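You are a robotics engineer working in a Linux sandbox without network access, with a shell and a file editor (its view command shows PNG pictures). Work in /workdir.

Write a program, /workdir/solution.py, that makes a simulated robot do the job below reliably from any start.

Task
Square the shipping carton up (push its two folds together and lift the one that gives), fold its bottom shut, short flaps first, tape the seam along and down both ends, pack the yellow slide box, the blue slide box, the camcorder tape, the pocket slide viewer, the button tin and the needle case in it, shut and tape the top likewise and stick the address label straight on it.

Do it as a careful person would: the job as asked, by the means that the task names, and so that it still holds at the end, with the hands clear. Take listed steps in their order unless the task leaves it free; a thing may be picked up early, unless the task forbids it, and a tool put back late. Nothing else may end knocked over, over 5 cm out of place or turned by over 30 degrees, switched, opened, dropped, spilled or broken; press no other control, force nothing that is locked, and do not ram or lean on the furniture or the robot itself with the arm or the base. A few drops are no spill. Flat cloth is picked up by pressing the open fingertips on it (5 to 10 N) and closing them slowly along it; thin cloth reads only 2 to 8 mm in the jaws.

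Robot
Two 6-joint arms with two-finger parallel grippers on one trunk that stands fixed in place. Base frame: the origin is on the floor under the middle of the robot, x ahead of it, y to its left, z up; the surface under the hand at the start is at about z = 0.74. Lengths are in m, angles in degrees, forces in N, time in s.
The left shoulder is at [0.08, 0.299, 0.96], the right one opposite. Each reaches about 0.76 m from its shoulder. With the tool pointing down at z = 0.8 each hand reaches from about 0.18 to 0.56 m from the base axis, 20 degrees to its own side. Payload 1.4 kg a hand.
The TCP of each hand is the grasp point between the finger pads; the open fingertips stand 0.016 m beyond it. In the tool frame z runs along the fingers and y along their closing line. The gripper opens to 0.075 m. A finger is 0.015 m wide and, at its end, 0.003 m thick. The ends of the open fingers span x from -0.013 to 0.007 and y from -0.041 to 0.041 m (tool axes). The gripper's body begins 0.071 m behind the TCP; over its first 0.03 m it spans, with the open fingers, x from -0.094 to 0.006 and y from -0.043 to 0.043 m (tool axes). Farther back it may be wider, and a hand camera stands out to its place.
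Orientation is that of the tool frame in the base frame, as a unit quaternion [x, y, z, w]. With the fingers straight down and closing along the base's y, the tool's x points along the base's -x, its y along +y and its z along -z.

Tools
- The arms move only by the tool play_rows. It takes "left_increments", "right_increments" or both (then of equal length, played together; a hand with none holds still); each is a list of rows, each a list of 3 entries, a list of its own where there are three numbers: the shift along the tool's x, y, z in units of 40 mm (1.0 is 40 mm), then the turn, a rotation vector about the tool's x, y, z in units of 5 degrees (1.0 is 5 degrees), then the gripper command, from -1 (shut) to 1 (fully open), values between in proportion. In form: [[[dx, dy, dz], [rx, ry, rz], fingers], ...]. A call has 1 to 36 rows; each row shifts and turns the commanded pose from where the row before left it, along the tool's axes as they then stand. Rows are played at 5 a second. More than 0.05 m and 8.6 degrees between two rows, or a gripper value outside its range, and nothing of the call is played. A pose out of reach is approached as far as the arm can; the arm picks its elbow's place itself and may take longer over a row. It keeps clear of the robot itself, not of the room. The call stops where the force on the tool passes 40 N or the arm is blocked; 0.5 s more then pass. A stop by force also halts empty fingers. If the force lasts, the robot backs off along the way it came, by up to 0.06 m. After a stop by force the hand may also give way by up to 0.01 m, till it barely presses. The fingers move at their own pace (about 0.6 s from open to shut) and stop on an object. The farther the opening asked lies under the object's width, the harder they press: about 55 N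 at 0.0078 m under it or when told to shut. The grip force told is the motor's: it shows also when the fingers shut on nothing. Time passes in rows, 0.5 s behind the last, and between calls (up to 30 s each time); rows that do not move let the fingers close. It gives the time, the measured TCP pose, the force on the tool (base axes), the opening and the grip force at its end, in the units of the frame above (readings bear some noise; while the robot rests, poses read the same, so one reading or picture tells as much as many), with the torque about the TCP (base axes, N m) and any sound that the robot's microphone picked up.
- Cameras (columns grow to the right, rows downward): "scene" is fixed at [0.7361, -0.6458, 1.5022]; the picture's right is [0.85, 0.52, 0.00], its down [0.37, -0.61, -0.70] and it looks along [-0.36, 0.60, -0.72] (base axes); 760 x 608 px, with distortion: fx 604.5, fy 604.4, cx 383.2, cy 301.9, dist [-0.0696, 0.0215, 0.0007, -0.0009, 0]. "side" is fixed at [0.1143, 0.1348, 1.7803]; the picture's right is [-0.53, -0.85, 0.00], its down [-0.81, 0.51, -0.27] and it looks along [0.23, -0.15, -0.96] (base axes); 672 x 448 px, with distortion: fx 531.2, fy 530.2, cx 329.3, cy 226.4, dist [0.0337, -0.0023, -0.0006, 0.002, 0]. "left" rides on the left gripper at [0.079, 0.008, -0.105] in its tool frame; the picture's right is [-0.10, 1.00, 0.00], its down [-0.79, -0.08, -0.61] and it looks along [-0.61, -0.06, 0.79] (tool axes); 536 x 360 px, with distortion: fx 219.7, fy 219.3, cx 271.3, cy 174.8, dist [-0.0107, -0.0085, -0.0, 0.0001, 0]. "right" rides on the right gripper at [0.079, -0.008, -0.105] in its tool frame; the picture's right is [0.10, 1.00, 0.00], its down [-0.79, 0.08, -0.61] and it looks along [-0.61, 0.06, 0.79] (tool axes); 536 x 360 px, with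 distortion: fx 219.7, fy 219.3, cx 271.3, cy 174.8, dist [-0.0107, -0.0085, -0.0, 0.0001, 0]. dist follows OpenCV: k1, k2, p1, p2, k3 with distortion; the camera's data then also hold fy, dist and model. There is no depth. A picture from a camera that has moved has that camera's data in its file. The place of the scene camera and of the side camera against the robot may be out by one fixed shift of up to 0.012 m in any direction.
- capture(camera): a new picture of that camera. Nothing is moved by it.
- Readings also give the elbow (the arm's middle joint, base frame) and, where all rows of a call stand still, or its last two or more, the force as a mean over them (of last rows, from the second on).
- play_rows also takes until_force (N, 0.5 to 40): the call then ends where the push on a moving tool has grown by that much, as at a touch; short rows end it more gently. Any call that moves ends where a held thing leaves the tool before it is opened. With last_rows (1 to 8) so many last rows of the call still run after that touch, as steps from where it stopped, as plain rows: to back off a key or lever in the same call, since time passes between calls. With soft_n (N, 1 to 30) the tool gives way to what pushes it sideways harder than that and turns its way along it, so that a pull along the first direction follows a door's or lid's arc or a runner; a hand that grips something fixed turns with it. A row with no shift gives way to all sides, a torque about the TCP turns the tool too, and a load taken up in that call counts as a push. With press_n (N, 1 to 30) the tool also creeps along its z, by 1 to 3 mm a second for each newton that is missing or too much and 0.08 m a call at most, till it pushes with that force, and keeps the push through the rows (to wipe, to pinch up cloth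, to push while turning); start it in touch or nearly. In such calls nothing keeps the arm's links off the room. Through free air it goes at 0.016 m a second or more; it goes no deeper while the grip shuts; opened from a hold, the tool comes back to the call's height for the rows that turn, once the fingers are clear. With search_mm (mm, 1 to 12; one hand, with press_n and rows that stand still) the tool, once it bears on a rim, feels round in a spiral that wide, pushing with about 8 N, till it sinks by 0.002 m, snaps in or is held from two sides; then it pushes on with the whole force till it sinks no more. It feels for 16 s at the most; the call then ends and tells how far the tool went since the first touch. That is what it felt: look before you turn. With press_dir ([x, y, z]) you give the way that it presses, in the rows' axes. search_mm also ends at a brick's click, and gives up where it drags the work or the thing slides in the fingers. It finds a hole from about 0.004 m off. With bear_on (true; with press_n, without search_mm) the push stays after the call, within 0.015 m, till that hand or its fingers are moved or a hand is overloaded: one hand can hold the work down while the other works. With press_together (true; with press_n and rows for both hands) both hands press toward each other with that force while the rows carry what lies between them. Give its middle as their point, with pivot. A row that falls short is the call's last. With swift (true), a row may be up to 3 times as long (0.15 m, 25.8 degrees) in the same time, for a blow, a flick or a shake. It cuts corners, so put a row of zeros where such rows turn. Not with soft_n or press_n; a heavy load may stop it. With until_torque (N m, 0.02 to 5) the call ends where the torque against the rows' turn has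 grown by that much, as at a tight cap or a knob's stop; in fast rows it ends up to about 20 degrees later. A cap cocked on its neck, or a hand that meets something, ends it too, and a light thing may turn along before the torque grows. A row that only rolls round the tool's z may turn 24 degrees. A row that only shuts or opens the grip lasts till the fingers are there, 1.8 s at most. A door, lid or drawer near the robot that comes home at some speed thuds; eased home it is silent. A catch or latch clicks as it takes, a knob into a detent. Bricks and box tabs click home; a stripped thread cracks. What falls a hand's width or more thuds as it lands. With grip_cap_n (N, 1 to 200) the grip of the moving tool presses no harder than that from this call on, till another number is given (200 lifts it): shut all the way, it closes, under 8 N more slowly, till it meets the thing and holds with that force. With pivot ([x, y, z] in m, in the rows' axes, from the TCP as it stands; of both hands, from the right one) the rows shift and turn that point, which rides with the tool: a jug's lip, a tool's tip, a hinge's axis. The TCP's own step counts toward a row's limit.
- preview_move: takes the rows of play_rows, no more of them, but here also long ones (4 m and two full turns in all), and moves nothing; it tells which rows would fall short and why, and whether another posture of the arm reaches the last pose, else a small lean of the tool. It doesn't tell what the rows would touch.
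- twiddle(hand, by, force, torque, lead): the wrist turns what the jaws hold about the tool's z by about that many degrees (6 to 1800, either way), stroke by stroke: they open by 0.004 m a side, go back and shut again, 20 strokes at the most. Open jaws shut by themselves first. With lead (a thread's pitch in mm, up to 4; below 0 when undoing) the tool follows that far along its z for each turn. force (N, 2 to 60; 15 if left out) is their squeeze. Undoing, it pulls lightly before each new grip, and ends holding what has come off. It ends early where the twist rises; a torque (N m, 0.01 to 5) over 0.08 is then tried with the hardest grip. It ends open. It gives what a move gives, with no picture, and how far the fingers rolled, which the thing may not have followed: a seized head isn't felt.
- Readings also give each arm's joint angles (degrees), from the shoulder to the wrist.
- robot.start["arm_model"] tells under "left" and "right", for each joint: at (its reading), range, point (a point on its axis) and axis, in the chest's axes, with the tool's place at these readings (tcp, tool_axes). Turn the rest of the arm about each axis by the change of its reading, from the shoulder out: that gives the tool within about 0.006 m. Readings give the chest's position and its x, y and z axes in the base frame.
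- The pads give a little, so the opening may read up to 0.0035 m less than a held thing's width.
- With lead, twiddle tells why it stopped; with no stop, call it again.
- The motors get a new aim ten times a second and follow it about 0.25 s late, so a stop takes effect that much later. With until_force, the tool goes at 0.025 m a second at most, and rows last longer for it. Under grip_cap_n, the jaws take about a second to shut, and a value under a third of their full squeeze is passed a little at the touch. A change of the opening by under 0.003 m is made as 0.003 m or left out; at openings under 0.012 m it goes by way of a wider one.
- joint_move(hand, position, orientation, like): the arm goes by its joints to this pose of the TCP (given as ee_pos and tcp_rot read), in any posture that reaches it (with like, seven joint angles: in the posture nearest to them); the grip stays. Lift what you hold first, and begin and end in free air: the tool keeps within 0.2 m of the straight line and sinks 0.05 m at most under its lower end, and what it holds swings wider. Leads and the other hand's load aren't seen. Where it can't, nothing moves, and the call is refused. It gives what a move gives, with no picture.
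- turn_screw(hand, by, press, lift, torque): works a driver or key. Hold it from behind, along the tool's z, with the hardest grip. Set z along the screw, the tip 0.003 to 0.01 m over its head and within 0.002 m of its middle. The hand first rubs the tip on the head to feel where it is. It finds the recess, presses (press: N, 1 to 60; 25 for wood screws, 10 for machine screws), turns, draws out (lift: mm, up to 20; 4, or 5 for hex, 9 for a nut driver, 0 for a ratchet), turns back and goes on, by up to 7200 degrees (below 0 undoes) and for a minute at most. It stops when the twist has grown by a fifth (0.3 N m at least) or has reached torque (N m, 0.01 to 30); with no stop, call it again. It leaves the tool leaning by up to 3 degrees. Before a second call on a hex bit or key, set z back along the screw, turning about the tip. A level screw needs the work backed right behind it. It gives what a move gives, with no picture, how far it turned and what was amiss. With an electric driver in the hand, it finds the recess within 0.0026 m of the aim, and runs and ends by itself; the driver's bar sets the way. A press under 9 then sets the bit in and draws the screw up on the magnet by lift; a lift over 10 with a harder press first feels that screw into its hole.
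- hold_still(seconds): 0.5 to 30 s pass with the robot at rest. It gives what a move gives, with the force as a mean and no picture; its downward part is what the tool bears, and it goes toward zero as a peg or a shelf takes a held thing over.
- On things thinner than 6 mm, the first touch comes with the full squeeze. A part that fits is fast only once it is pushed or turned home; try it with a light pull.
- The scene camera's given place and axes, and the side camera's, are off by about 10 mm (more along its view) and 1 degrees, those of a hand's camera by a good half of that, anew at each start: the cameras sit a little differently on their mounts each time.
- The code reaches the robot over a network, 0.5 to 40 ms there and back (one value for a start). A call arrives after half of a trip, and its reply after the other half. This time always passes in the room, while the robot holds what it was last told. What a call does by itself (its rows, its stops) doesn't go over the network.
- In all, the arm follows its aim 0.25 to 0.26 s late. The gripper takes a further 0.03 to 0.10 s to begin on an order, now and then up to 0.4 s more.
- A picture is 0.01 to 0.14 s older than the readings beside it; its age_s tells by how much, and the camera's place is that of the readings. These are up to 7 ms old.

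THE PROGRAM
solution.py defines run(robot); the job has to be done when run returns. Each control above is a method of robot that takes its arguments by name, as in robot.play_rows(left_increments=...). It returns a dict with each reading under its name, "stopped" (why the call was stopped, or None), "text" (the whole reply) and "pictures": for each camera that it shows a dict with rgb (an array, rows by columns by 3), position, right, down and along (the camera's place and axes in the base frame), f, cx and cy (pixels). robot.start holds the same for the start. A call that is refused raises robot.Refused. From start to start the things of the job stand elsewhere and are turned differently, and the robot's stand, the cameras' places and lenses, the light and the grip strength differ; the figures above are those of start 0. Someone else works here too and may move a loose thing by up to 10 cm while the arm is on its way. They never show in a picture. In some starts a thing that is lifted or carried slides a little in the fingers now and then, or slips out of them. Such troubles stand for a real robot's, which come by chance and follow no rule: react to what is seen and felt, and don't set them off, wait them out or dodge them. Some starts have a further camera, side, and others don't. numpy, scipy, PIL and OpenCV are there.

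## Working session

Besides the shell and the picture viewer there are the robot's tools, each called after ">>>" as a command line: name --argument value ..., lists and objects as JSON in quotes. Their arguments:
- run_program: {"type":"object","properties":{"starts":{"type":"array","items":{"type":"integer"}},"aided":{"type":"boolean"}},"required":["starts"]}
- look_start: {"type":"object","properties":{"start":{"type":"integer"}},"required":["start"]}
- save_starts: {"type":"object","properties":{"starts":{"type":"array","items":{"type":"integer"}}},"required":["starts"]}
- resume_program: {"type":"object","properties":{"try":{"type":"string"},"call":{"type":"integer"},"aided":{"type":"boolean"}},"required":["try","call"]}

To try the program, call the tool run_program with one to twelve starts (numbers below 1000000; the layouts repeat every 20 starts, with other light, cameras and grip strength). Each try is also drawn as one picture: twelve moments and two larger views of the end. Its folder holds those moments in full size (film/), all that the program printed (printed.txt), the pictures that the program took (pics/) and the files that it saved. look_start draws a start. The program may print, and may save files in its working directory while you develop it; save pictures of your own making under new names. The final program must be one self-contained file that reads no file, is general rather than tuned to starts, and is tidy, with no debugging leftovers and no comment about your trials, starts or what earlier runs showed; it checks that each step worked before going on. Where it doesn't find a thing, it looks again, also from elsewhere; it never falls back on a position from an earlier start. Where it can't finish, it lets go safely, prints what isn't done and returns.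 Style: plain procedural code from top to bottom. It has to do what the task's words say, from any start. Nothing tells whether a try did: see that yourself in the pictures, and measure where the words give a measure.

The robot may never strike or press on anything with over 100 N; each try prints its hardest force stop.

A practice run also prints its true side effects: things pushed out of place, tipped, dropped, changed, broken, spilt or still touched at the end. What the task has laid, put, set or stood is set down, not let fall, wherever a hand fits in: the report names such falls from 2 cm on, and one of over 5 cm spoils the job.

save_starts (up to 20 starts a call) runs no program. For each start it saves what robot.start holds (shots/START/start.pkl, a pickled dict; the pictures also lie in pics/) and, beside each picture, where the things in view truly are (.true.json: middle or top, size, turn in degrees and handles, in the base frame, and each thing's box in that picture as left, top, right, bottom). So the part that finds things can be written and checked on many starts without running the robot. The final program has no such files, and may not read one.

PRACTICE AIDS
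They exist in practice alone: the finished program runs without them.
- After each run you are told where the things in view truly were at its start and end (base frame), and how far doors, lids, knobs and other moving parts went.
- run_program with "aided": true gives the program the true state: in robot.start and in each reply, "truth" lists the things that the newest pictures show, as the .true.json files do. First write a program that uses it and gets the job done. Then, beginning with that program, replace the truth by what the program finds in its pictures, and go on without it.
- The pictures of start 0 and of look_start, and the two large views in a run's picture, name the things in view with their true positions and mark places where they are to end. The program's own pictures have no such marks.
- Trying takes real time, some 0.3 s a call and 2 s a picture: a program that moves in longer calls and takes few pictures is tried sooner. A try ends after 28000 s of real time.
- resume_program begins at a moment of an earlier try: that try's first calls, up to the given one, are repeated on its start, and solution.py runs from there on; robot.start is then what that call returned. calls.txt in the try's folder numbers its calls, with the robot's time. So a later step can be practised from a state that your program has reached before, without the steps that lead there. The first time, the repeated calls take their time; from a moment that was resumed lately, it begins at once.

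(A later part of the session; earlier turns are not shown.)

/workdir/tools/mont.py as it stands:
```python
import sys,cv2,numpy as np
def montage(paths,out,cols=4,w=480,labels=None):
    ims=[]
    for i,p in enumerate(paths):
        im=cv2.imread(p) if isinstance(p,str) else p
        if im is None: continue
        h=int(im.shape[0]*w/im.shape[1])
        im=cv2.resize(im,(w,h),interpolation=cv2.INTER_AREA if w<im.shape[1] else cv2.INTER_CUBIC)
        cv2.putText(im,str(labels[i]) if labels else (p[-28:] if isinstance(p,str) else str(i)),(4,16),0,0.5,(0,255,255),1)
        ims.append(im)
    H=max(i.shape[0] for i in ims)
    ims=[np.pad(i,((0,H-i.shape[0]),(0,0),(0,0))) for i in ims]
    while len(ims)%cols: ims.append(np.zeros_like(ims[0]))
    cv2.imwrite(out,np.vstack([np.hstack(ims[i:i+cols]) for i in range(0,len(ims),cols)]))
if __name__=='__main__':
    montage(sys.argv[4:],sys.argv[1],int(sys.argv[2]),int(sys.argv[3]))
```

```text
truly, at the start (base frame, m): shipping carton middle [0.31, 0.005, 0.751], turned -90.0 degrees; yellow slide box middle [0.445, 0.19, 0.764], turned 0.0 degrees; shipping carton inside top [0.268, 0.005, 0.827], turned -90.0 degrees; blue slide box middle [0.448, 0.302, 0.764], turned 134.0 degrees; camcorder tape middle [0.353, 0.155, 0.758], turned 173.0 degrees; pocket slide viewer middle [0.265, 0.176, 0.766], turned 79.0 degrees; button tin middle [0.285, 0.359, 0.762], turned -131.0 degrees; needle case middle [0.335, 0.275, 0.759], turned 0.0 degrees; address label middle [0.415, -0.495, 0.824], turned -90.0 degrees; shipping carton back bottom flap middle [0.224, -0.145, 0.76], turned to 0.0 degrees (shut 90.0, open 0.0); shipping carton back wall middle [0.31, -0.145, 0.76], turned to 178.0 degrees (shut 90.0, open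 0.0); shipping carton front bottom flap middle [0.224, 0.005, 0.751], turned to 0.0 degrees (shut 90.0, open 0.0); packing board middle [0.34, -0.1, 0.744], turned -90.0 degrees; shipping carton left bottom flap middle [0.228, 0.04, 0.757], turned to 0.0 degrees (shut 90.0, open 0.0); shipping carton left wall middle [0.31, 0.04, 0.757], turned to 2.0 degrees (shut 90.0, open 0.0); shipping carton right bottom flap middle [0.227, -0.18, 0.753], turned to -0.0 degrees (shut 90.0, open 0.0)
truly, at the end (base frame, m): shipping carton middle [0.513, -0.066, 0.799], turned -58.0 degrees; yellow slide box middle [0.478, -0.09, 0.769], turned -56.0 degrees; shipping carton inside top [0.447, -0.107, 0.757], turned -58.0 degrees; blue slide box middle [0.417, -0.123, 0.769], turned 121.0 degrees; camcorder tape middle [0.462, -0.089, 0.793], turned 123.0 degrees; pocket slide viewer middle [0.518, -0.144, 0.773], turned 123.0 degrees; button tin middle [0.459, -0.185, 0.769], turned 95.0 degrees; needle case middle [0.412, -0.121, 0.795], turned -59.0 degrees; address label middle [0.445, -0.11, 0.85], turned 33.0 degrees; red tape gun middle [0.354, -0.352, 0.778], turned 5.0 degrees; shipping carton back top flap middle [0.417, -0.131, 0.847], turned to 90.1 degrees (shut 90.0, open 0.0); shipping carton back wall middle [0.384, -0.151, 0.799], turned to 91.6 degrees (shut 90.0, open 0.0); shipping carton right top flap middle [0.487, -0.172, 0.843], turned to 89.8 degrees (shut 90.0, open 0.0); shipping carton left top flap middle [0.41, -0.046, 0.843], turned to 89.8 degrees (shut 90.0, open 0.0); shipping carton right wall middle [0.508, -0.204, 0.799], turned to 88.4 degrees (shut 90.0, open 0.0); shipping carton front top flap middle [0.48, -0.087, 0.847], turned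 to 90.0 degrees (shut 90.0, open 0.0)
truly, parts that move: shipping carton back bottom flap turns from 90 (shut) to 0 (open) degrees: 0 at the start, -4.8 to 90 on the way, 90 at the end; shipping carton back wall turns from 90 (shut) to 0 (open) degrees: 178 at the start, 45 to 178 on the way, 91.6 at the end; shipping carton front bottom flap turns from 90 (shut) to 0 (open) degrees: 0 at the start, -5.1 to 90.3 on the way, 90 at the end; shipping carton left bottom flap turns from 90 (shut) to 0 (open) degrees: 0 at the start, 0 to 123.5 on the way, 89.7 at the end; shipping carton left wall turns from 90 (shut) to 0 (open) degrees: 2 at the start, 2 to 135 on the way, 88.4 at the end; shipping carton right bottom flap turns from 90 (shut) to 0 (open) degrees: -0 at the start, -0 to 109.1 on the way, 89.8 at the end; shipping carton right wall turns from 90 (shut) to 0 (open) degrees: 2 at the start, 2 to 135 on the way, 88.4 at the end; shipping carton right top flap turns from 90 (shut) to 0 (open) degrees: -0 at the start, -2.5 to 102.6 on the way, 89.8 at the end

start 9416: the program ran to its end; ended at 1169 s after 920 calls; force stops 0; side effects: none; picture: runs/083_start9416/film.png
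truly, at the start (base frame, m): shipping carton middle [0.315, 0.114, 0.751], turned -90.0 degrees; yellow slide box middle [0.5, 0.227, 0.764], turned 98.0 degrees; shipping carton inside top [0.273, 0.114, 0.827], turned -90.0 degrees; blue slide box middle [0.513, 0.427, 0.764], turned 10.0 degrees; camcorder tape middle [0.369, 0.3, 0.758], turned 25.0 degrees; pocket slide viewer middle [0.236, 0.3, 0.766], turned -90.0 degrees; button tin middle [0.374, 0.457, 0.762], turned 146.0 degrees; needle case middle [0.278, 0.461, 0.759], turned -156.0 degrees; address label middle [0.416, -0.387, 0.824], turned -90.0 degrees; shipping carton back wall middle [0.314, -0.036, 0.76], turned to 178.0 degrees (shut 90.0, open 0.0); shipping carton back bottom flap middle [0.227, -0.035, 0.76], turned to 0.0 degrees (shut 90.0, open 0.0); shipping carton right wall middle [0.313, -0.071, 0.753], turned to 2.0 degrees (shut 90.0, open 0.0); shipping carton right bottom flap middle [0.231, -0.07, 0.753], turned to -0.0 degrees (shut 90.0, open 0.0); packing board middle [0.344, 0.009, 0.744], turned -90.0 degrees; shipping carton back top flap middle [0.4, -0.036, 0.76], turned to 0.0 degrees (shut 90.0, open 0.0); shipping carton front bottom flap middle [0.229, 0.115, 0.751], turned to 0.0 degrees (shut 90.0, open 0.0)
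truly, at the end (base frame, m): shipping carton middle [0.45, 0.052, 0.799], turned -45.0 degrees; yellow slide box middle [0.423, 0.026, 0.769], turned 136.0 degrees; shipping carton inside top [0.396, -0.002, 0.757], turned -45.0 degrees; blue slide box middle [0.372, -0.028, 0.771], turned -47.0 degrees; camcorder tape middle [0.406, 0.017, 0.794], turned -45.0 degrees; pocket slide viewer middle [0.472, -0.026, 0.773], turned -139.0 degrees; button tin middle [0.419, -0.074, 0.769], turned 88.0 degrees; address label middle [0.397, -0.002, 0.849], turned 44.0 degrees; red tape gun middle [0.363, -0.244, 0.778], turned 4.0 degrees; label feeder middle [0.443, -0.387, 0.786], turned -90.0 degrees; shipping carton left top flap middle [0.345, 0.05, 0.843], turned to 90.0 degrees (shut 90.0, open 0.0); shipping carton left wall middle [0.318, 0.077, 0.799], turned to 88.8 degrees (shut 90.0, open 0.0); shipping carton back top flap middle [0.37, -0.031, 0.847], turned to 90.3 degrees (shut 90.0, open 0.0); shipping carton back wall middle [0.343, -0.058, 0.799], turned to 91.2 degrees (shut 90.0, open 0.0); shipping carton right top flap middle [0.448, -0.055, 0.843], turned to 90.0 degrees (shut 90.0, open 0.0); shipping carton front top flap middle [0.423, 0.026, 0.847], turned to 90.3 degrees (shut 90.0, open 0.0)
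truly, parts that move: shipping carton back wall turns from 90 (shut) to 0 (open) degrees: 178 at the start, 45 to 178 on the way, 91.2 at the end; shipping carton back bottom flap turns from 90 (shut) to 0 (open) degrees: 0 at the start, -10.8 to 90.3 on the way, 90 at the end; shipping carton right wall turns from 90 (shut) to 0 (open) degrees: 2 at the start, 2 to 135 on the way, 88.8 at the end; shipping carton right bottom flap turns from 90 (shut) to 0 (open) degrees: -0 at the start, -0 to 105.1 on the way, 89.7 at the end; shipping carton back top flap turns from 90 (shut) to 0 (open) degrees: 0 at the start, -4.9 to 90.3 on the way, 90.3 at the end; shipping carton front bottom flap turns from 90 (shut) to 0 (open) degrees: 0 at the start, -3.9 to 90.3 on the way, 90 at the end; shipping carton left bottom flap turns from 90 (shut) to 0 (open) degrees: 0 at the start, 0 to 100.5 on the way, 89.7 at the end; shipping carton left wall turns from 90 (shut) to 0 (open) degrees: 2 at the start, 2 to 135 on the way, 88.8 at the end

start 9517: the program ran to its end; ended at 1106 s after 874 calls; force stops 0; side effects: none; picture: runs/083_start9517/film.png
truly, at the start (base frame, m): shipping carton middle [0.306, 0.115, 0.751], turned -89.0 degrees; yellow slide box middle [0.535, 0.292, 0.761], turned -143.0 degrees; shipping carton inside top [0.264, 0.115, 0.827], turned -89.0 degrees; blue slide box middle [0.487, 0.435, 0.764], turned -13.0 degrees; camcorder tape middle [0.346, 0.318, 0.758], turned 168.0 degrees; pocket slide viewer middle [0.243, 0.293, 0.766], turned -3.0 degrees; button tin middle [0.272, 0.405, 0.762], turned 160.0 degrees; needle case middle [0.308, 0.487, 0.754], turned 1.0 degrees; address label middle [0.417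, -0.383, 0.824], turned -89.0 degrees; shipping carton back wall middle [0.308, -0.035, 0.76], turned to 178.0 degrees (shut 90.0, open 0.0); shipping carton back bottom flap middle [0.221, -0.036, 0.76], turned to 0.0 degrees (shut 90.0, open 0.0); shipping carton right bottom flap middle [0.226, -0.071, 0.753], turned to -0.0 degrees (shut 90.0, open 0.0); shipping carton right wall middle [0.308, -0.07, 0.753], turned to 2.0 degrees (shut 90.0, open 0.0); packing board middle [0.337, 0.011, 0.744], turned -89.0 degrees; shipping carton front bottom flap middle [0.219, 0.114, 0.751], turned to 0.0 degrees (shut 90.0, open 0.0); shipping carton back top flap middle [0.394, -0.033, 0.76], turned to 0.0 degrees (shut 90.0, open 0.0)
truly, at the end (base frame, m): shipping carton middle [0.427, 0.044, 0.799], turned -60.0 degrees; yellow slide box middle [0.392, 0.022, 0.769], turned 121.0 degrees; shipping carton inside top [0.361, 0.006, 0.757], turned -60.0 degrees; blue slide box middle [0.329, -0.009, 0.769], turned -60.0 degrees; camcorder tape middle [0.374, 0.023, 0.793], turned 120.0 degrees; pocket slide viewer middle [0.43, -0.036, 0.773], turned 31.0 degrees; button tin middle [0.367, -0.073, 0.769], turned 32.0 degrees; needle case middle [0.332, -0.016, 0.794], turned -59.0 degrees; address label middle [0.359, 0.008, 0.849], turned 31.0 degrees; red tape gun middle [0.354, -0.243, 0.778], turned 5.0 degrees; shipping carton left top flap middle [0.324, 0.069, 0.843], turned to 90.0 degrees (shut 90.0, open 0.0); shipping carton left wall middle [0.304, 0.102, 0.799], turned to 89.8 degrees (shut 90.0, open 0.0); label feeder middle [0.443, -0.383, 0.786], turned -89.0 degrees; shipping carton right top flap middle [0.398, -0.058, 0.843], turned to 90.0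 degrees (shut 90.0, open 0.0); shipping carton back top flap middle [0.327, -0.014, 0.847], turned to 90.3 degrees (shut 90.0, open 0.0); shipping carton front top flap middle [0.394, 0.025, 0.847], turned to 90.3 degrees (shut 90.0, open 0.0)
truly, parts that move: shipping carton back wall turns from 90 (shut) to 0 (open) degrees: 178 at the start, 45 to 178 on the way, 90.2 at the end; shipping carton back bottom flap turns from 90 (shut) to 0 (open) degrees: 0 at the start, -12.9 to 90.3 on the way, 90 at the end; shipping carton right bottom flap turns from 90 (shut) to 0 (open) degrees: -0 at the start, -0 to 107 on the way, 89.7 at the end; shipping carton right wall turns from 90 (shut) to 0 (open) degrees: 2 at the start, 2 to 135 on the way, 89.8 at the end; shipping carton front bottom flap turns from 90 (shut) to 0 (open) degrees: 0 at the start, -4.8 to 90.3 on the way, 90 at the end; shipping carton back top flap turns from 90 (shut) to 0 (open) degrees: 0 at the start, -4.3 to 90.3 on the way, 90.3 at the end; shipping carton left wall turns from 90 (shut) to 0 (open) degrees: 2 at the start, 2 to 135 on the way, 89.8 at the end; shipping carton left bottom flap turns from 90 (shut) to 0 (open) degrees: 0 at the start, 0 to 115.1 on the way, 89.7 at the end

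start 9618: the program ran to its end; ended at 1085 s after 860 calls; force stops 0; side effects: none; picture: runs/083_start9618/film.png
truly, at the start (base frame, m): shipping carton middle [0.315, 0.006, 0.751], turned -90.0 degrees; yellow slide box middle [0.522, 0.188, 0.764], turned 88.0 degrees; shipping carton inside top [0.272, 0.006, 0.827], turned -90.0 degrees; blue slide box middle [0.515, 0.29, 0.764], turned 116.0 degrees; camcorder tape middle [0.375, 0.342, 0.758], turned -97.0 degrees; pocket slide viewer middle [0.234, 0.191, 0.766], turned -90.0 degrees; button tin middle [0.233, 0.279, 0.762], turned -90.0 degrees; needle case middle [0.275, 0.373, 0.757], turned 94.0 degrees; address label middle [0.422, -0.493, 0.824], turned -90.0 degrees; shipping carton back bottom flap middle [0.229, -0.144, 0.76], turned to 0.0 degrees (shut 90.0, open 0.0); shipping carton back wall middle [0.315, -0.144, 0.76], turned to 178.0 degrees (shut 90.0, open 0.0); shipping carton front bottom flap middle [0.228, 0.006, 0.751], turned to 0.0 degrees (shut 90.0, open 0.0); shipping carton left bottom flap middle [0.232, 0.041, 0.757], turned to 0.0 degrees (shut 90.0, open 0.0); packing board middle [0.345, -0.099, 0.744], turned -90.0 degrees; shipping carton left wall middle [0.314, 0.041, 0.757], turned to 2.0 degrees (shut 90.0, open 0.0); shipping carton right bottom flap middle [0.233, -0.179, 0.753], turned to -0.0 degrees (shut 90.0, open 0.0)
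truly, at the end (base frame, m): shipping carton middle [0.504, -0.07, 0.799], turned -58.0 degrees; yellow slide box middle [0.472, -0.091, 0.769], turned 123.0 degrees; shipping carton inside top [0.439, -0.111, 0.757], turned -58.0 degrees; blue slide box middle [0.409, -0.125, 0.769], turned 120.0 degrees; camcorder tape middle [0.457, -0.091, 0.793], turned 120.0 degrees; pocket slide viewer middle [0.511, -0.149, 0.773], turned -148.0 degrees; button tin middle [0.454, -0.19, 0.769], turned -45.0 degrees; needle case middle [0.413, -0.128, 0.794], turned -63.0 degrees; address label middle [0.441, -0.11, 0.85], turned 32.0 degrees; shipping carton back top flap middle [0.407, -0.133, 0.847], turned to 90.1 degrees (shut 90.0, open 0.0); red tape gun middle [0.359, -0.351, 0.778], turned 5.0 degrees; shipping carton back wall middle [0.375, -0.154, 0.799], turned to 90.8 degrees (shut 90.0, open 0.0); shipping carton right top flap middle [0.479, -0.174, 0.843], turned to 89.8 degrees (shut 90.0, open 0.0); shipping carton left top flap middle [0.4, -0.049, 0.843], turned to 89.8 degrees (shut 90.0, open 0.0); shipping carton right wall middle [0.499, -0.206, 0.799], turned to 89.2 degrees (shut 90.0, open 0.0); shipping carton front top flap middle [0.472, -0.09, 0.847], turned to 89.9 degrees (shut 90.0, open 0.0)
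truly, parts that move: shipping carton back bottom flap turns from 90 (shut) to 0 (open) degrees: 0 at the start, -3.8 to 90 on the way, 90 at the end; shipping carton back wall turns from 90 (shut) to 0 (open) degrees: 178 at the start, 45 to 178 on the way, 90.8 at the end; shipping carton front bottom flap turns from 90 (shut) to 0 (open) degrees: 0 at the start, -5.1 to 90.3 on the way, 90 at the end; shipping carton left bottom flap turns from 90 (shut) to 0 (open) degrees: 0 at the start, 0 to 121.2 on the way, 89.7 at the end; shipping carton left wall turns from 90 (shut) to 0 (open) degrees: 2 at the start, 2 to 135 on the way, 89.2 at the end; shipping carton right bottom flap turns from 90 (shut) to 0 (open) degrees: -0 at the start, -0 to 108.4 on the way, 89.7 at the end; shipping carton right wall turns from 90 (shut) to 0 (open) degrees: 2 at the start, 2 to 135 on the way, 89.2 at the end; shipping carton back top flap turns from 90 (shut) to 0 (open) degrees: 0 at the start, -4.6 to 90.3 on the way, 90.1 at the end

start 9719: the program ran to its end; ended at 1125 s after 878 calls; force stops 0; side effects: none; picture: runs/083_start9719/film.png
truly, at the start (base frame, m): shipping carton middle [0.31, 0.005, 0.751], turned -90.0 degrees; yellow slide box middle [0.498, 0.308, 0.764], turned 119.0 degrees; shipping carton inside top [0.268, 0.005, 0.827], turned -90.0 degrees; blue slide box middle [0.541, 0.184, 0.76], turned -91.0 degrees; camcorder tape middle [0.339, 0.153, 0.758], turned -177.0 degrees; pocket slide viewer middle [0.248, 0.182, 0.766], turned -76.0 degrees; button tin middle [0.268, 0.359, 0.762], turned -117.0 degrees; needle case middle [0.352, 0.326, 0.759], turned 105.0 degrees; address label middle [0.415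, -0.495, 0.824], turned -90.0 degrees; shipping carton front bottom flap middle [0.224, 0.005, 0.751], turned to 0.0 degrees (shut 90.0, open 0.0); shipping carton left bottom flap middle [0.228, 0.04, 0.757], turned to 0.0 degrees (shut 90.0, open 0.0); shipping carton left wall middle [0.31, 0.04, 0.757], turned to 2.0 degrees (shut 90.0, open 0.0); shipping carton back wall middle [0.31, -0.145, 0.76], turned to 178.0 degrees (shut 90.0, open 0.0); shipping carton back bottom flap middle [0.224, -0.145, 0.76], turned to 0.0 degrees (shut 90.0, open 0.0); packing board middle [0.34, -0.1, 0.744], turned -90.0 degrees; shipping carton front top flap middle [0.396, 0.005, 0.751], turned to 0.0 degrees (shut 90.0, open 0.0)
truly, at the end (base frame, m): shipping carton middle [0.496, -0.074, 0.799], turned -57.0 degrees; yellow slide box middle [0.461, -0.096, 0.769], turned 123.0 degrees; shipping carton inside top [0.431, -0.116, 0.757], turned -57.0 degrees; blue slide box middle [0.397, -0.136, 0.769], turned -58.0 degrees; camcorder tape middle [0.448, -0.104, 0.793], turned 123.0 degrees; pocket slide viewer middle [0.503, -0.148, 0.773], turned -57.0 degrees; button tin middle [0.442, -0.194, 0.769], turned 112.0 degrees; needle case middle [0.399, -0.13, 0.795], turned 123.0 degrees; address label middle [0.43, -0.121, 0.849], turned 35.0 degrees; shipping carton back top flap middle [0.401, -0.14, 0.847], turned to 90.2 degrees (shut 90.0, open 0.0); red tape gun middle [0.346, -0.352, 0.778], turned 4.0 degrees; shipping carton back wall middle [0.369, -0.161, 0.799], turned to 91.7 degrees (shut 90.0, open 0.0); shipping carton right top flap middle [0.472, -0.18, 0.843], turned to 89.9 degrees (shut 90.0, open 0.0); shipping carton left top flap middle [0.393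, -0.055, 0.843], turned to 89.9 degrees (shut 90.0, open 0.0); shipping carton front top flap middle [0.464, -0.095, 0.847], turned to 90.1 degrees (shut 90.0, open 0.0); shipping carton right wall middle [0.493, -0.212, 0.799], turned to 88.3 degrees (shut 90.0, open 0.0)
truly, parts that move: shipping carton front bottom flap turns from 90 (shut) to 0 (open) degrees: 0 at the start, -3.8 to 90.3 on the way, 90 at the end; shipping carton left bottom flap turns from 90 (shut) to 0 (open) degrees: 0 at the start, 0 to 111.6 on the way, 89.7 at the end; shipping carton left wall turns from 90 (shut) to 0 (open) degrees: 2 at the start, 2 to 135 on the way, 88.3 at the end; shipping carton back wall turns from 90 (shut) to 0 (open) degrees: 178 at the start, 45 to 178 on the way, 91.7 at the end; shipping carton back bottom flap turns from 90 (shut) to 0 (open) degrees: 0 at the start, -3.3 to 90.3 on the way, 90 at the end; shipping carton front top flap turns from 90 (shut) to 0 (open) degrees: 0 at the start, -9.3 to 90.1 on the way, 90.1 at the end; shipping carton right wall turns from 90 (shut) to 0 (open) degrees: 2 at the start, 2 to 135 on the way, 88.3 at the end; shipping carton right bottom flap turns from 90 (shut) to 0 (open) degrees: -0 at the start, -0 to 107.3 on the way, 89.9 at the end

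start 9805: the program ran to its end; ended at 1130 s after 882 calls; force stops 0; side effects: none; picture: runs/083_start9805/film.png
truly, at the start (base frame, m): yellow slide box middle [0.465, 0.392, 0.764], turned 36.0 degrees; shipping carton inside top [0.276, 0.183, 0.827], turned -91.0 degrees; blue slide box middle [0.486, 0.513, 0.764], turned 94.0 degrees; camcorder tape middle [0.328, 0.343, 0.758], turned -135.0 degrees; pocket slide viewer middle [0.241, 0.368, 0.766], turned -91.0 degrees; button tin middle [0.241, 0.456, 0.762], turned -91.0 degrees; needle case middle [0.329, 0.512, 0.759], turned -12.0 degrees; address label middle [0.418, -0.319, 0.824], turned -91.0 degrees; shipping carton back bottom flap middle [0.231, 0.034, 0.76], turned to 0.0 degrees (shut 90.0, open 0.0); shipping carton back wall middle [0.317, 0.033, 0.76], turned to 178.0 degrees (shut 90.0, open 0.0); shipping carton right bottom flap middle [0.234, -0.002, 0.753], turned to -0.0 degrees (shut 90.0, open 0.0); shipping carton right wall middle [0.317, -0.003, 0.753], turned to 2.0 degrees (shut 90.0, open 0.0); packing board middle [0.347, 0.077, 0.744], turned -91.0 degrees; shipping carton back top flap middle [0.403, 0.032, 0.76], turned to 0.0 degrees (shut 90.0, open 0.0); shipping carton right top flap middle [0.399, -0.003, 0.753], turned to -0.0 degrees (shut 90.0, open 0.0); shipping carton front bottom flap middle [0.232, 0.183, 0.751], turned to 0.0 degrees (shut 90.0, open 0.0)
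truly, at the end (base frame, m): shipping carton middle [0.403, 0.123, 0.799], turned -58.0 degrees; shipping carton inside top [0.338, 0.082, 0.757], turned -58.0 degrees; blue slide box middle [0.308, 0.065, 0.769], turned -59.0 degrees; camcorder tape middle [0.354, 0.097, 0.795], turned 124.0 degrees; button tin middle [0.347, 0.0, 0.769], turned 94.0 degrees; needle case middle [0.299, 0.072, 0.795], turned -59.0 degrees; address label middle [0.338, 0.079, 0.849], turned 32.0 degrees; shipping carton left top flap middle [0.3, 0.144, 0.843], turned to 89.9 degrees (shut 90.0, open 0.0); shipping carton left wall middle [0.279, 0.176, 0.799], turned to 88.7 degrees (shut 90.0, open 0.0); shipping carton front top flap middle [0.37, 0.103, 0.847], turned to 90.1 degrees (shut 90.0, open 0.0); shipping carton back top flap middle [0.306, 0.059, 0.847], turned to 90.2 degrees (shut 90.0, open 0.0); label feeder middle [0.445, -0.319, 0.786], turned -91.0 degrees; red tape gun middle [0.357, -0.178, 0.778], turned 4.0 degrees; shipping carton left bottom flap middle [0.3, 0.144, 0.754], turned to 89.7 degrees (shut 90.0, open 0.0); shipping carton right top flap middle [0.377, 0.018, 0.843], turned to 89.9 degrees (shut 90.0, open 0.0); shipping carton back wall middle [0.274, 0.039, 0.799], turned to 91.3 degrees (shut 90.0, open 0.0)
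truly, parts that move: shipping carton back bottom flap turns from 90 (shut) to 0 (open) degrees: 0 at the start, -2.5 to 90 on the way, 90 at the end; shipping carton back wall turns from 90 (shut) to 0 (open) degrees: 178 at the start, 89.6 to 178 on the way, 91.3 at the end; shipping carton right bottom flap turns from 90 (shut) to 0 (open) degrees: -0 at the start, -0 to 103.7 on the way, 89.7 at the end; shipping carton right wall turns from 90 (shut) to 0 (open) degrees: 2 at the start, 2 to 135 on the way, 88.7 at the end; shipping carton back top flap turns from 90 (shut) to 0 (open) degrees: 0 at the start, -4.5 to 90.3 on the way, 90.2 at the end; shipping carton right top flap turns from 90 (shut) to 0 (open) degrees: -0 at the start, -2.5 to 96.4 on the way, 89.9 at the end; shipping carton front bottom flap turns from 90 (shut) to 0 (open) degrees: 0 at the start, -5.5 to 90.3 on the way, 90 at the end; shipping carton left bottom flap turns from 90 (shut) to 0 (open) degrees: 0 at the start, 0 to 105.7 on the way, 89.7 at the end

start 9908: the program ran to its end; ended at 1146 s after 940 calls; force stops 0; side effects: none; picture: runs/083_start9908/film.png
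truly, at the start (base frame, m): shipping carton middle [0.314, -0.102, 0.751], turned -91.0 degrees; yellow slide box middle [0.517, 0.117, 0.764], turned -166.0 degrees; shipping carton inside top [0.272, -0.101, 0.827], turned -91.0 degrees; blue slide box middle [0.434, 0.268, 0.761], turned -17.0 degrees; camcorder tape middle [0.327, 0.241, 0.758], turned 96.0 degrees; pocket slide viewer middle [0.238, 0.084, 0.766], turned -91.0 degrees; button tin middle [0.254, 0.169, 0.762], turned 1.0 degrees; needle case middle [0.334, 0.078, 0.759], turned 13.0 degrees; address label middle [0.409, -0.604, 0.824], turned -91.0 degrees; shipping carton left wall middle [0.315, -0.067, 0.757], turned to 2.0 degrees (shut 90.0, open 0.0); shipping carton back wall middle [0.311, -0.252, 0.76], turned to 178.0 degrees (shut 90.0, open 0.0); shipping carton front bottom flap middle [0.228, -0.101, 0.751], turned to 0.0 degrees (shut 90.0, open 0.0); shipping carton left bottom flap middle [0.232, -0.065, 0.757], turned to 0.0 degrees (shut 90.0, open 0.0); packing board middle [0.342, -0.208, 0.744], turned -91.0 degrees; shipping carton front top flap middle [0.4, -0.104, 0.751], turned to 0.0 degrees (shut 90.0, open 0.0); shipping carton back bottom flap middle [0.225, -0.25, 0.76], turned to 0.0 degrees (shut 90.0, open 0.0)
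truly, at the end (base frame, m): shipping carton middle [0.504, -0.062, 0.799], turned -60.0 degrees; yellow slide box middle [0.473, -0.083, 0.769], turned 122.0 degrees; shipping carton inside top [0.437, -0.101, 0.757], turned -60.0 degrees; blue slide box middle [0.409, -0.12, 0.769], turned -61.0 degrees; camcorder tape middle [0.454, -0.085, 0.793], turned 123.0 degrees; pocket slide viewer middle [0.513, -0.139, 0.773], turned -148.0 degrees; button tin middle [0.449, -0.181, 0.769], turned 60.0 degrees; needle case middle [0.404, -0.118, 0.795], turned -59.0 degrees; address label middle [0.438, -0.099, 0.849], turned 31.0 degrees; shipping carton back top flap middle [0.407, -0.126, 0.847], turned to 90.1 degrees (shut 90.0, open 0.0); shipping carton back wall middle [0.374, -0.145, 0.799], turned to 92.5 degrees (shut 90.0, open 0.0); shipping carton right top flap middle [0.475, -0.168, 0.843], turned to 89.8 degrees (shut 90.0, open 0.0); red tape gun middle [0.351, -0.46, 0.778], turned 4.0 degrees; packing board middle [0.342, -0.208, 0.744], turned -91.0 degrees; shipping carton right wall middle [0.496, -0.2, 0.799], turned to 87.5 degrees (shut 90.0, open 0.0); shipping carton front top flap middle [0.471, -0.081, 0.847], turned to 89.9 degrees (shut 90.0, open 0.0)
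truly, parts that move: shipping carton left wall turns from 90 (shut) to 0 (open) degrees: 2 at the start, 2 to 135 on the way, 87.5 at the end; shipping carton back wall turns from 90 (shut) to 0 (open) degrees: 178 at the start, 45 to 178 on the way, 92.5 at the end; shipping carton front bottom flap turns from 90 (shut) to 0 (open) degrees: 0 at the start, -3.9 to 90.3 on the way, 89.9 at the end; shipping carton left bottom flap turns from 90 (shut) to 0 (open) degrees: 0 at the start, 0 to 106.6 on the way, 89.7 at the end; shipping carton front top flap turns from 90 (shut) to 0 (open) degrees: 0 at the start, -11 to 89.9 on the way, 89.9 at the end; shipping carton back bottom flap turns from 90 (shut) to 0 (open) degrees: 0 at the start, -2.8 to 90 on the way, 90 at the end; shipping carton right wall turns from 90 (shut) to 0 (open) degrees: 2 at the start, 2 to 135 on the way, 87.5 at the end; shipping carton right bottom flap turns from 90 (shut) to 0 (open) degrees: -0 at the start, -0 to 101.8 on the way, 89.7 at the end

start 10010: the program ran to its end; ended at 1169 s after 941 calls; force stops 0; side effects: none; picture: runs/083_start10010/film.png
truly, at the start (base frame, m): shipping carton middle [0.308, 0.083, 0.751], turned -89.0 degrees; yellow slide box middle [0.495, -0.021, 0.764], turned -62.0 degrees; shipping carton inside top [0.266, 0.083, 0.827], turned -89.0 degrees; blue slide box middle [0.485, 0.115, 0.764], turned -86.0 degrees; camcorder tape middle [0.235, 0.454, 0.755], turned 84.0 degrees; pocket slide viewer middle [0.224, 0.267, 0.766], turned -89.0 degrees; button tin middle [0.223, 0.355, 0.762], turned -89.0 degrees; needle case middle [0.33, 0.381, 0.759], turned 10.0 degrees; address label middle [0.422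, -0.415, 0.824], turned -89.0 degrees; shipping carton back bottom flap middle [0.224, -0.068, 0.76], turned to 0.0 degrees (shut 90.0, open 0.0); shipping carton back wall middle [0.31, -0.066, 0.76], turned to 178.0 degrees (shut 90.0, open 0.0); packing board middle [0.34, -0.021, 0.744], turned -89.0 degrees; shipping carton front bottom flap middle [0.221, 0.082, 0.751], turned to 0.0 degrees (shut 90.0, open 0.0); shipping carton left bottom flap middle [0.225, 0.117, 0.757], turned to 0.0 degrees (shut 90.0, open 0.0); shipping carton left wall middle [0.307, 0.119, 0.757], turned to 2.0 degrees (shut 90.0, open 0.0); shipping carton back top flap middle [0.397, -0.065, 0.76], turned to 0.0 degrees (shut 90.0, open 0.0)
truly, at the end (base frame, m): shipping carton middle [0.437, 0.008, 0.799], turned -60.0 degrees; yellow slide box middle [0.398, -0.009, 0.769], turned -57.0 degrees; shipping carton inside top [0.37, -0.031, 0.757], turned -60.0 degrees; blue slide box middle [0.339, -0.047, 0.769], turned 118.0 degrees; camcorder tape middle [0.387, -0.016, 0.793], turned -60.0 degrees; pocket slide viewer middle [0.439, -0.069, 0.773], turned -61.0 degrees; button tin middle [0.374, -0.111, 0.769], turned 129.0 degrees; needle case middle [0.338, -0.045, 0.794], turned -60.0 degrees; address label middle [0.365, -0.031, 0.849], turned 30.0 degrees; red tape gun middle [0.356, -0.275, 0.778], turned 5.0 degrees; shipping carton left top flap middle [0.333, 0.032, 0.843], turned to 89.7 degrees (shut 90.0, open 0.0); shipping carton right top flap middle [0.408, -0.095, 0.843], turned to 89.7 degrees (shut 90.0, open 0.0); shipping carton left wall middle [0.314, 0.065, 0.799], turned to 90.1 degrees (shut 90.0, open 0.0); shipping carton back top flap middle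 [0.337, -0.05, 0.847], turned to 89.7 degrees (shut 90.0, open 0.0); label feeder middle [0.448, -0.414, 0.786], turned -89.0 degrees; shipping carton back wall middle [0.304, -0.07, 0.799], turned to 89.9 degrees (shut 90.0, open 0.0)
truly, parts that move: shipping carton back bottom flap turns from 90 (shut) to 0 (open) degrees: 0 at the start, -3.9 to 90.2 on the way, 90 at the end; shipping carton back wall turns from 90 (shut) to 0 (open) degrees: 178 at the start, 45 to 178 on the way, 89.9 at the end; shipping carton front bottom flap turns from 90 (shut) to 0 (open) degrees: 0 at the start, -5.8 to 90.3 on the way, 90 at the end; shipping carton left bottom flap turns from 90 (shut) to 0 (open) degrees: 0 at the start, 0 to 101.2 on the way, 89.7 at the end; shipping carton left wall turns from 90 (shut) to 0 (open) degrees: 2 at the start, 2 to 135 on the way, 90.1 at the end; shipping carton back top flap turns from 90 (shut) to 0 (open) degrees: 0 at the start, -4.7 to 90.3 on the way, 89.7 at the end; shipping carton left top flap turns from 90 (shut) to 0 (open) degrees: 0 at the start, 0 to 112.8 on the way, 89.7 at the end; shipping carton front top flap turns from 90 (shut) to 0 (open) degrees: 0 at the start, -2.3 to 89.7 on the way, 89.7 at the end

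start 10112: the program ran to its end; ended at 1142 s after 874 calls; force stops 0; side effects: none; picture: runs/083_start10112/film.png
truly, at the start (base frame, m): shipping carton middle [0.309, 0.173, 0.751], turned -91.0 degrees; yellow slide box middle [0.477, 0.408, 0.764], turned -57.0 degrees; shipping carton inside top [0.267, 0.174, 0.827], turned -91.0 degrees; blue slide box middle [0.51, 0.519, 0.764], turned -72.0 degrees; camcorder tape middle [0.368, 0.332, 0.758], turned -74.0 degrees; pocket slide viewer middle [0.231, 0.359, 0.766], turned -91.0 degrees; button tin middle [0.252, 0.509, 0.762], turned -47.0 degrees; needle case middle [0.337, 0.512, 0.759], turned 117.0 degrees; address label middle [0.408, -0.328, 0.824], turned -91.0 degrees; shipping carton back wall middle [0.307, 0.024, 0.76], turned to 178.0 degrees (shut 90.0, open 0.0); shipping carton back bottom flap middle [0.221, 0.025, 0.76], turned to 0.0 degrees (shut 90.0, open 0.0); shipping carton right wall middle [0.306, -0.012, 0.753], turned to 2.0 degrees (shut 90.0, open 0.0); shipping carton right bottom flap middle [0.224, -0.011, 0.753], turned to -0.0 degrees (shut 90.0, open 0.0); packing board middle [0.337, 0.068, 0.744], turned -91.0 degrees; shipping carton back top flap middle [0.393, 0.023, 0.76], turned to 0.0 degrees (shut 90.0, open 0.0); shipping carton right top flap middle [0.389, -0.013, 0.753], turned to -0.0 degrees (shut 90.0, open 0.0)
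truly, at the end (base frame, m): shipping carton middle [0.4, 0.11, 0.799], turned -57.0 degrees; yellow slide box middle [0.368, 0.093, 0.769], turned -56.0 degrees; shipping carton inside top [0.336, 0.068, 0.757], turned -57.0 degrees; blue slide box middle [0.304, 0.053, 0.769], turned 121.0 degrees; camcorder tape middle [0.355, 0.076, 0.793], turned -56.0 degrees; pocket slide viewer middle [0.41, 0.027, 0.773], turned 116.0 degrees; address label middle [0.332, 0.067, 0.849], turned 33.0 degrees; shipping carton left top flap middle [0.295, 0.129, 0.843], turned to 89.7 degrees (shut 90.0, open 0.0); shipping carton left wall middle [0.274, 0.161, 0.799], turned to 89.6 degrees (shut 90.0, open 0.0); shipping carton front top flap middle [0.368, 0.089, 0.847], turned to 90.0 degrees (shut 90.0, open 0.0); red tape gun middle [0.349, -0.186, 0.778], turned 4.0 degrees; label feeder middle [0.434, -0.328, 0.786], turned -91.0 degrees; shipping carton back top flap middle [0.304, 0.046, 0.847], turned to 90.1 degrees (shut 90.0, open 0.0); shipping carton left bottom flap middle [0.295, 0.129, 0.754], turned to 89.7 degrees (shut 90.0, open 0.0); shipping carton back wall middle [0.272, 0.025, 0.799], turned to 90.4 degrees (shut 90.0, open 0.0); shipping carton right top flap middle [0.376, 0.006, 0.843], turned to 89.7 degrees (shut 90.0, open 0.0)
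truly, parts that move: shipping carton back wall turns from 90 (shut) to 0 (open) degrees: 178 at the start, 89.4 to 178 on the way, 90.4 at the end; shipping carton back bottom flap turns from 90 (shut) to 0 (open) degrees: 0 at the start, -14.5 to 90.3 on the way, 90 at the end; shipping carton right wall turns from 90 (shut) to 0 (open) degrees: 2 at the start, 2 to 135 on the way, 89.6 at the end; shipping carton right bottom flap turns from 90 (shut) to 0 (open) degrees: -0 at the start, -0 to 100.1 on the way, 89.8 at the end; shipping carton back top flap turns from 90 (shut) to 0 (open) degrees: 0 at the start, -4.7 to 90.3 on the way, 90.1 at the end; shipping carton right top flap turns from 90 (shut) to 0 (open) degrees: -0 at the start, -1.8 to 113.5 on the way, 89.7 at the end; shipping carton left bottom flap turns from 90 (shut) to 0 (open) degrees: 0 at the start, 0 to 111.8 on the way, 89.7 at the end; shipping carton left wall turns from 90 (shut) to 0 (open) degrees: 2 at the start, 2 to 135 on the way, 89.6 at the end
```

```bash
cd /workdir && python3 tools/ends.py 083; wc -c runs/083_*/printed.txt; md5sum solution.py; wc -l solution.py; cat tools/ends.py
```

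```text
0 runs/083_start10010/printed.txt
0 runs/083_start10112/printed.txt
0 runs/083_start9001/printed.txt
0 runs/083_start9111/printed.txt
0 runs/083_start9214/printed.txt
0 runs/083_start9315/printed.txt
0 runs/083_start9416/printed.txt
0 runs/083_start9517/printed.txt
0 runs/083_start9618/printed.txt
0 runs/083_start9719/printed.txt
0 runs/083_start9805/printed.txt
0 runs/083_start9908/printed.txt
0 total
ca6c6a4860f7bc96a796c0a7cad6e687  solution.py
1940 solution.py
import sys,glob,cv2,numpy as np
sys.path.insert(0,'/workdir/tools')
from mont import montage
ims=[];lab=[]
for d in sorted(glob.glob(f'/workdir/runs/{sys.argv[1]}_*')):
    f=sorted(glob.glob(d+'/film/*.png'))[-1]; ims.append(cv2.imread(f)); lab.append(d.split('start')[-1])
montage(ims,'/workdir/v/m.png',3,600,lab)
```

View /workdir/v/m.png

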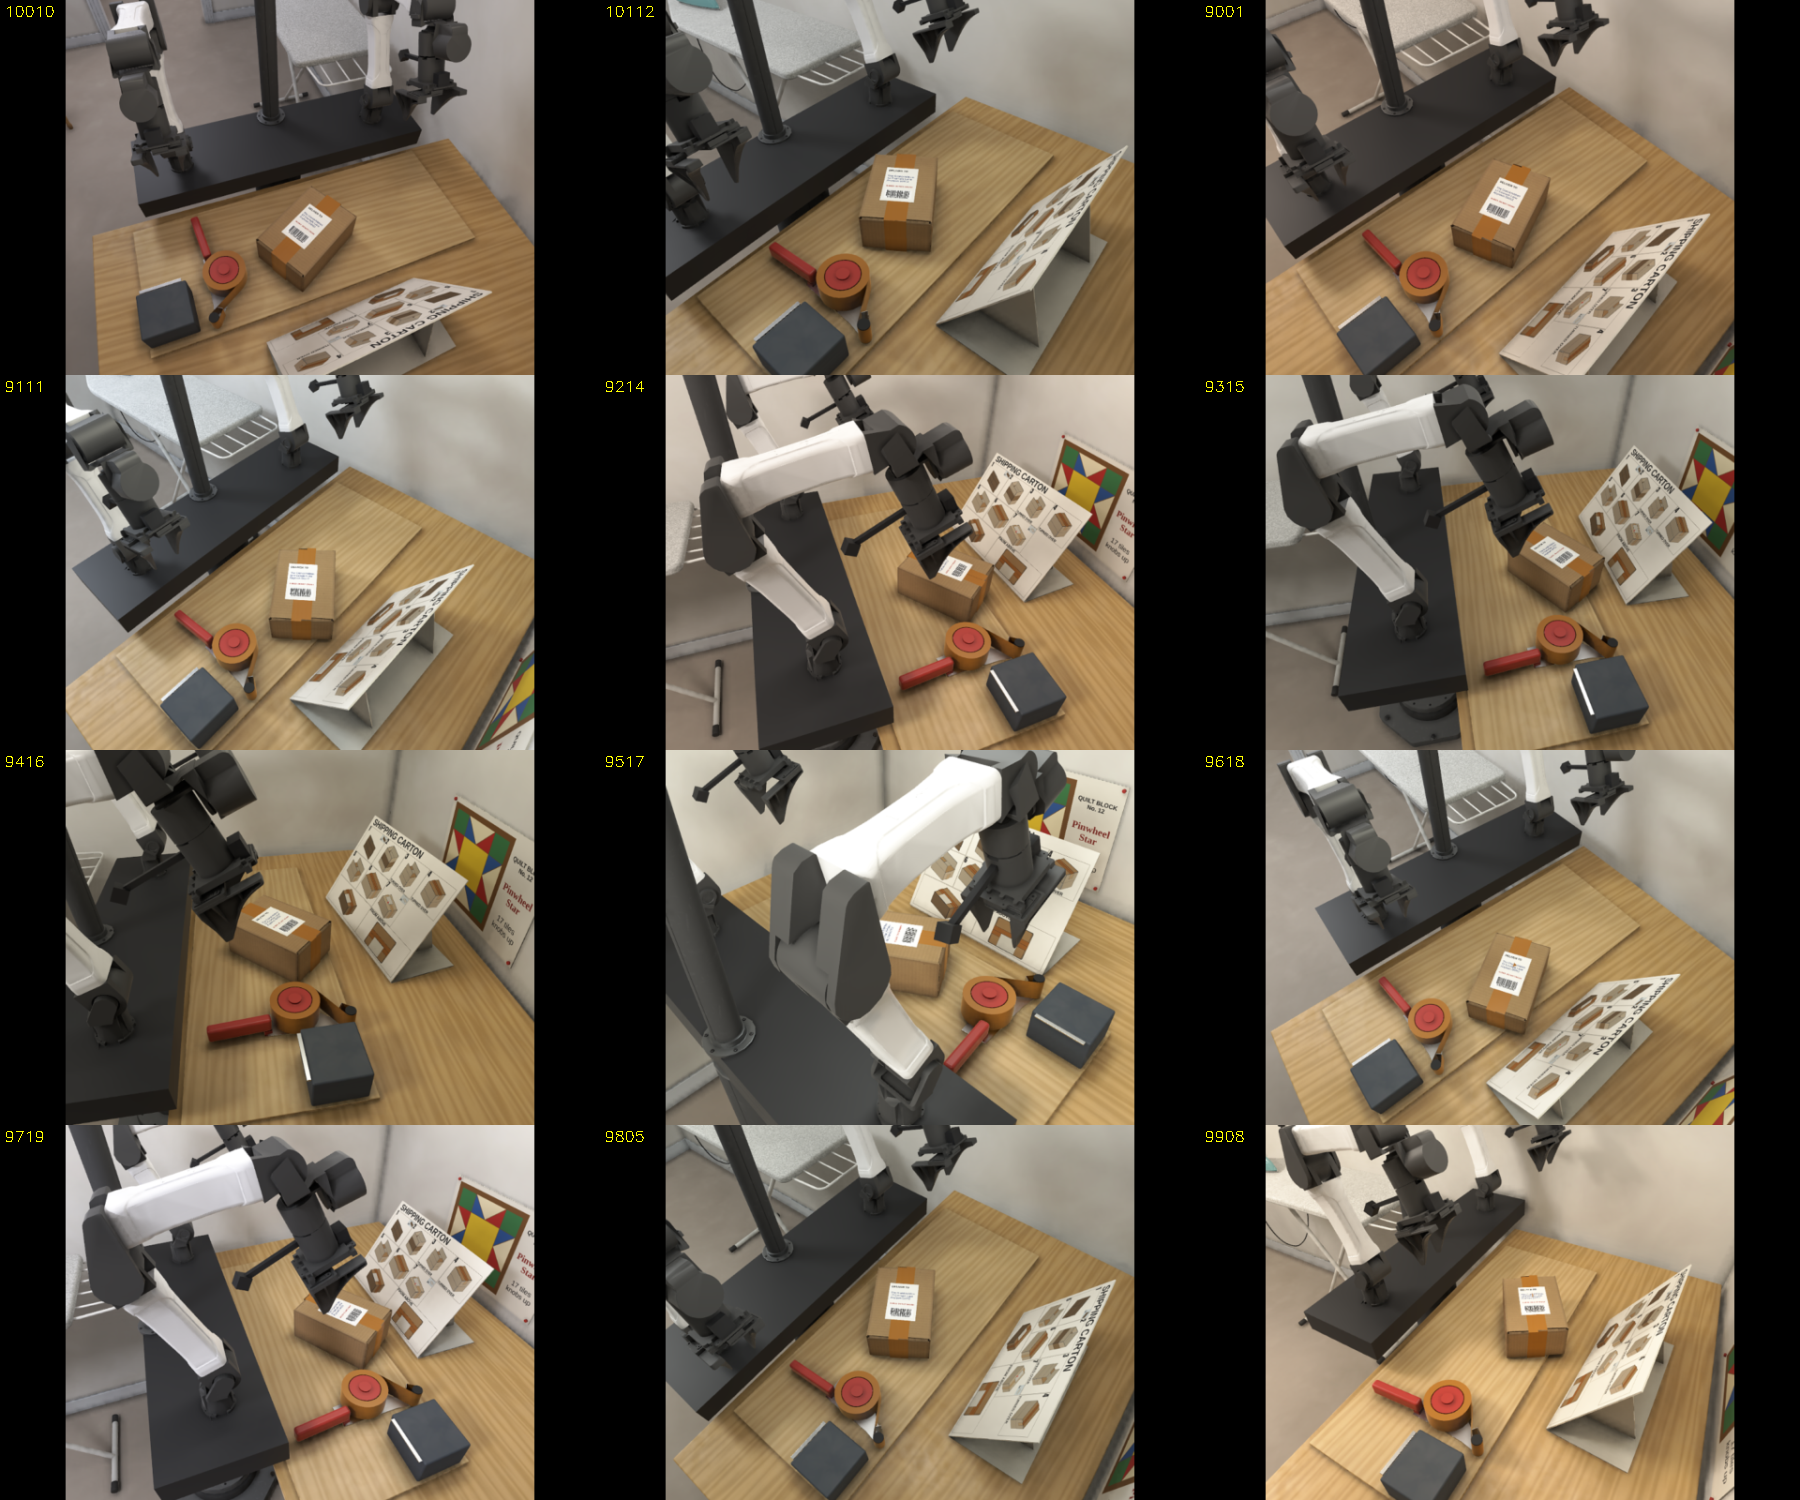

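```bash
cd /workdir && ls runs/083_start9805 runs/083_start9805/film; ls runs/083_start9805/pics | wc -l; ls runs/083_start9805/pics | grep png | tr '\n' ' '
```

```text
runs/083_start9805:
calls.txt
film
film.png
pics
printed.txt
solution.py

runs/083_start9805/film:
00_0s.png
01_138s.png
02_265s.png
03_466s.png
04_563s.png
05_704s.png
06_755s.png
07_838s.png
08_907s.png
09_1036s.png
10_1099s.png
11_1130s.png
360
000_left.png 000_right.png 000_scene.png 000_side.png 004_left.png 006_left.png 009_left.png 011_left.png 013_left.png 016_left.png 018_left.png 021_left.png 023_left.png 026_left.png 028_left.png 030_left.png 033_right.png 035_right.png 038_right.png 040_right.png 042_right.png 045_right.png 047_right.png 050_right.png 052_right.png 055_right.png 057_right.png 059_right.png 060_scene.png 061_side.png 064_left.png 066_left.png 068_scene.png 070_right.png 072_right.png 075_scene.png 078_left.png 080_left.png 082_scene.png 085_scene.png 086_left.png 105_left.png 108_left.png 110_scene.png 114_scene.png 115_left.png 116_right.png 162_scene.png 163_left.png 164_right.png 181_scene.png 182_right.png 184_scene.png 185_left.png 186_right.png 188_left.png 190_left.png 192_scene.png 195_scene.png 196_left.png 209_scene.png 210_right.png 229_scene.png 230_left.png 231_right.png 233_scene.png 234_left.png 243_scene.png 244_right.png 255_scene.png 256_right.png 273_scene.png 274_left.png 281_scene.png 282_right.png 294_scene.png 295_right.png 305_scene.png 306_left.png 322_scene.png 323_left.png 329_scene.png 330_right.png 340_right.png 341_scene.png 342_left.png 343_right.png 405_right.png 416_scene.png 417_left.png 418_right.png 420_left.png 422_left.png 424_scene.png 427_scene.png 428_left.png 429_right.png 438_scene.png 439_left.png 440_right.png 443_scene.png 444_left.png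 454_scene.png 455_left.png 457_scene.png 458_left.png 470_scene.png 471_left.png 486_scene.png 487_left.png 499_scene.png 500_left.png 512_scene.png 513_left.png 525_scene.png 526_left.png 528_scene.png 529_left.png 539_scene.png 540_left.png 555_scene.png 556_left.png 566_scene.png 567_left.png 579_scene.png 580_left.png 591_scene.png 592_left.png 599_scene.png 600_left.png 611_scene.png 612_left.png 623_scene.png 624_left.png 626_left.png 628_left.png 630_scene.png 632_scene.png 633_left.png 639_scene.png 640_right.png 653_scene.png 654_right.png 672_scene.png 673_left.png 683_scene.png 684_right.png 694_scene.png 695_right.png 698_scene.png 699_right.png 713_scene.png 714_left.png 729_scene.png 730_left.png 740_scene.png 741_right.png 750_right.png 751_scene.png 752_left.png 753_right.png 810_right.png 820_scene.png 821_left.png 822_right.png 825_scene.png 826_right.png 837_scene.png 838_right.png 840_scene.png 841_right.png 850_right.png 852_scene.png 853_right.png 889_scene.png 890_left.png 893_scene.png 894_right.png 914_scene.png 915_right.png 
```

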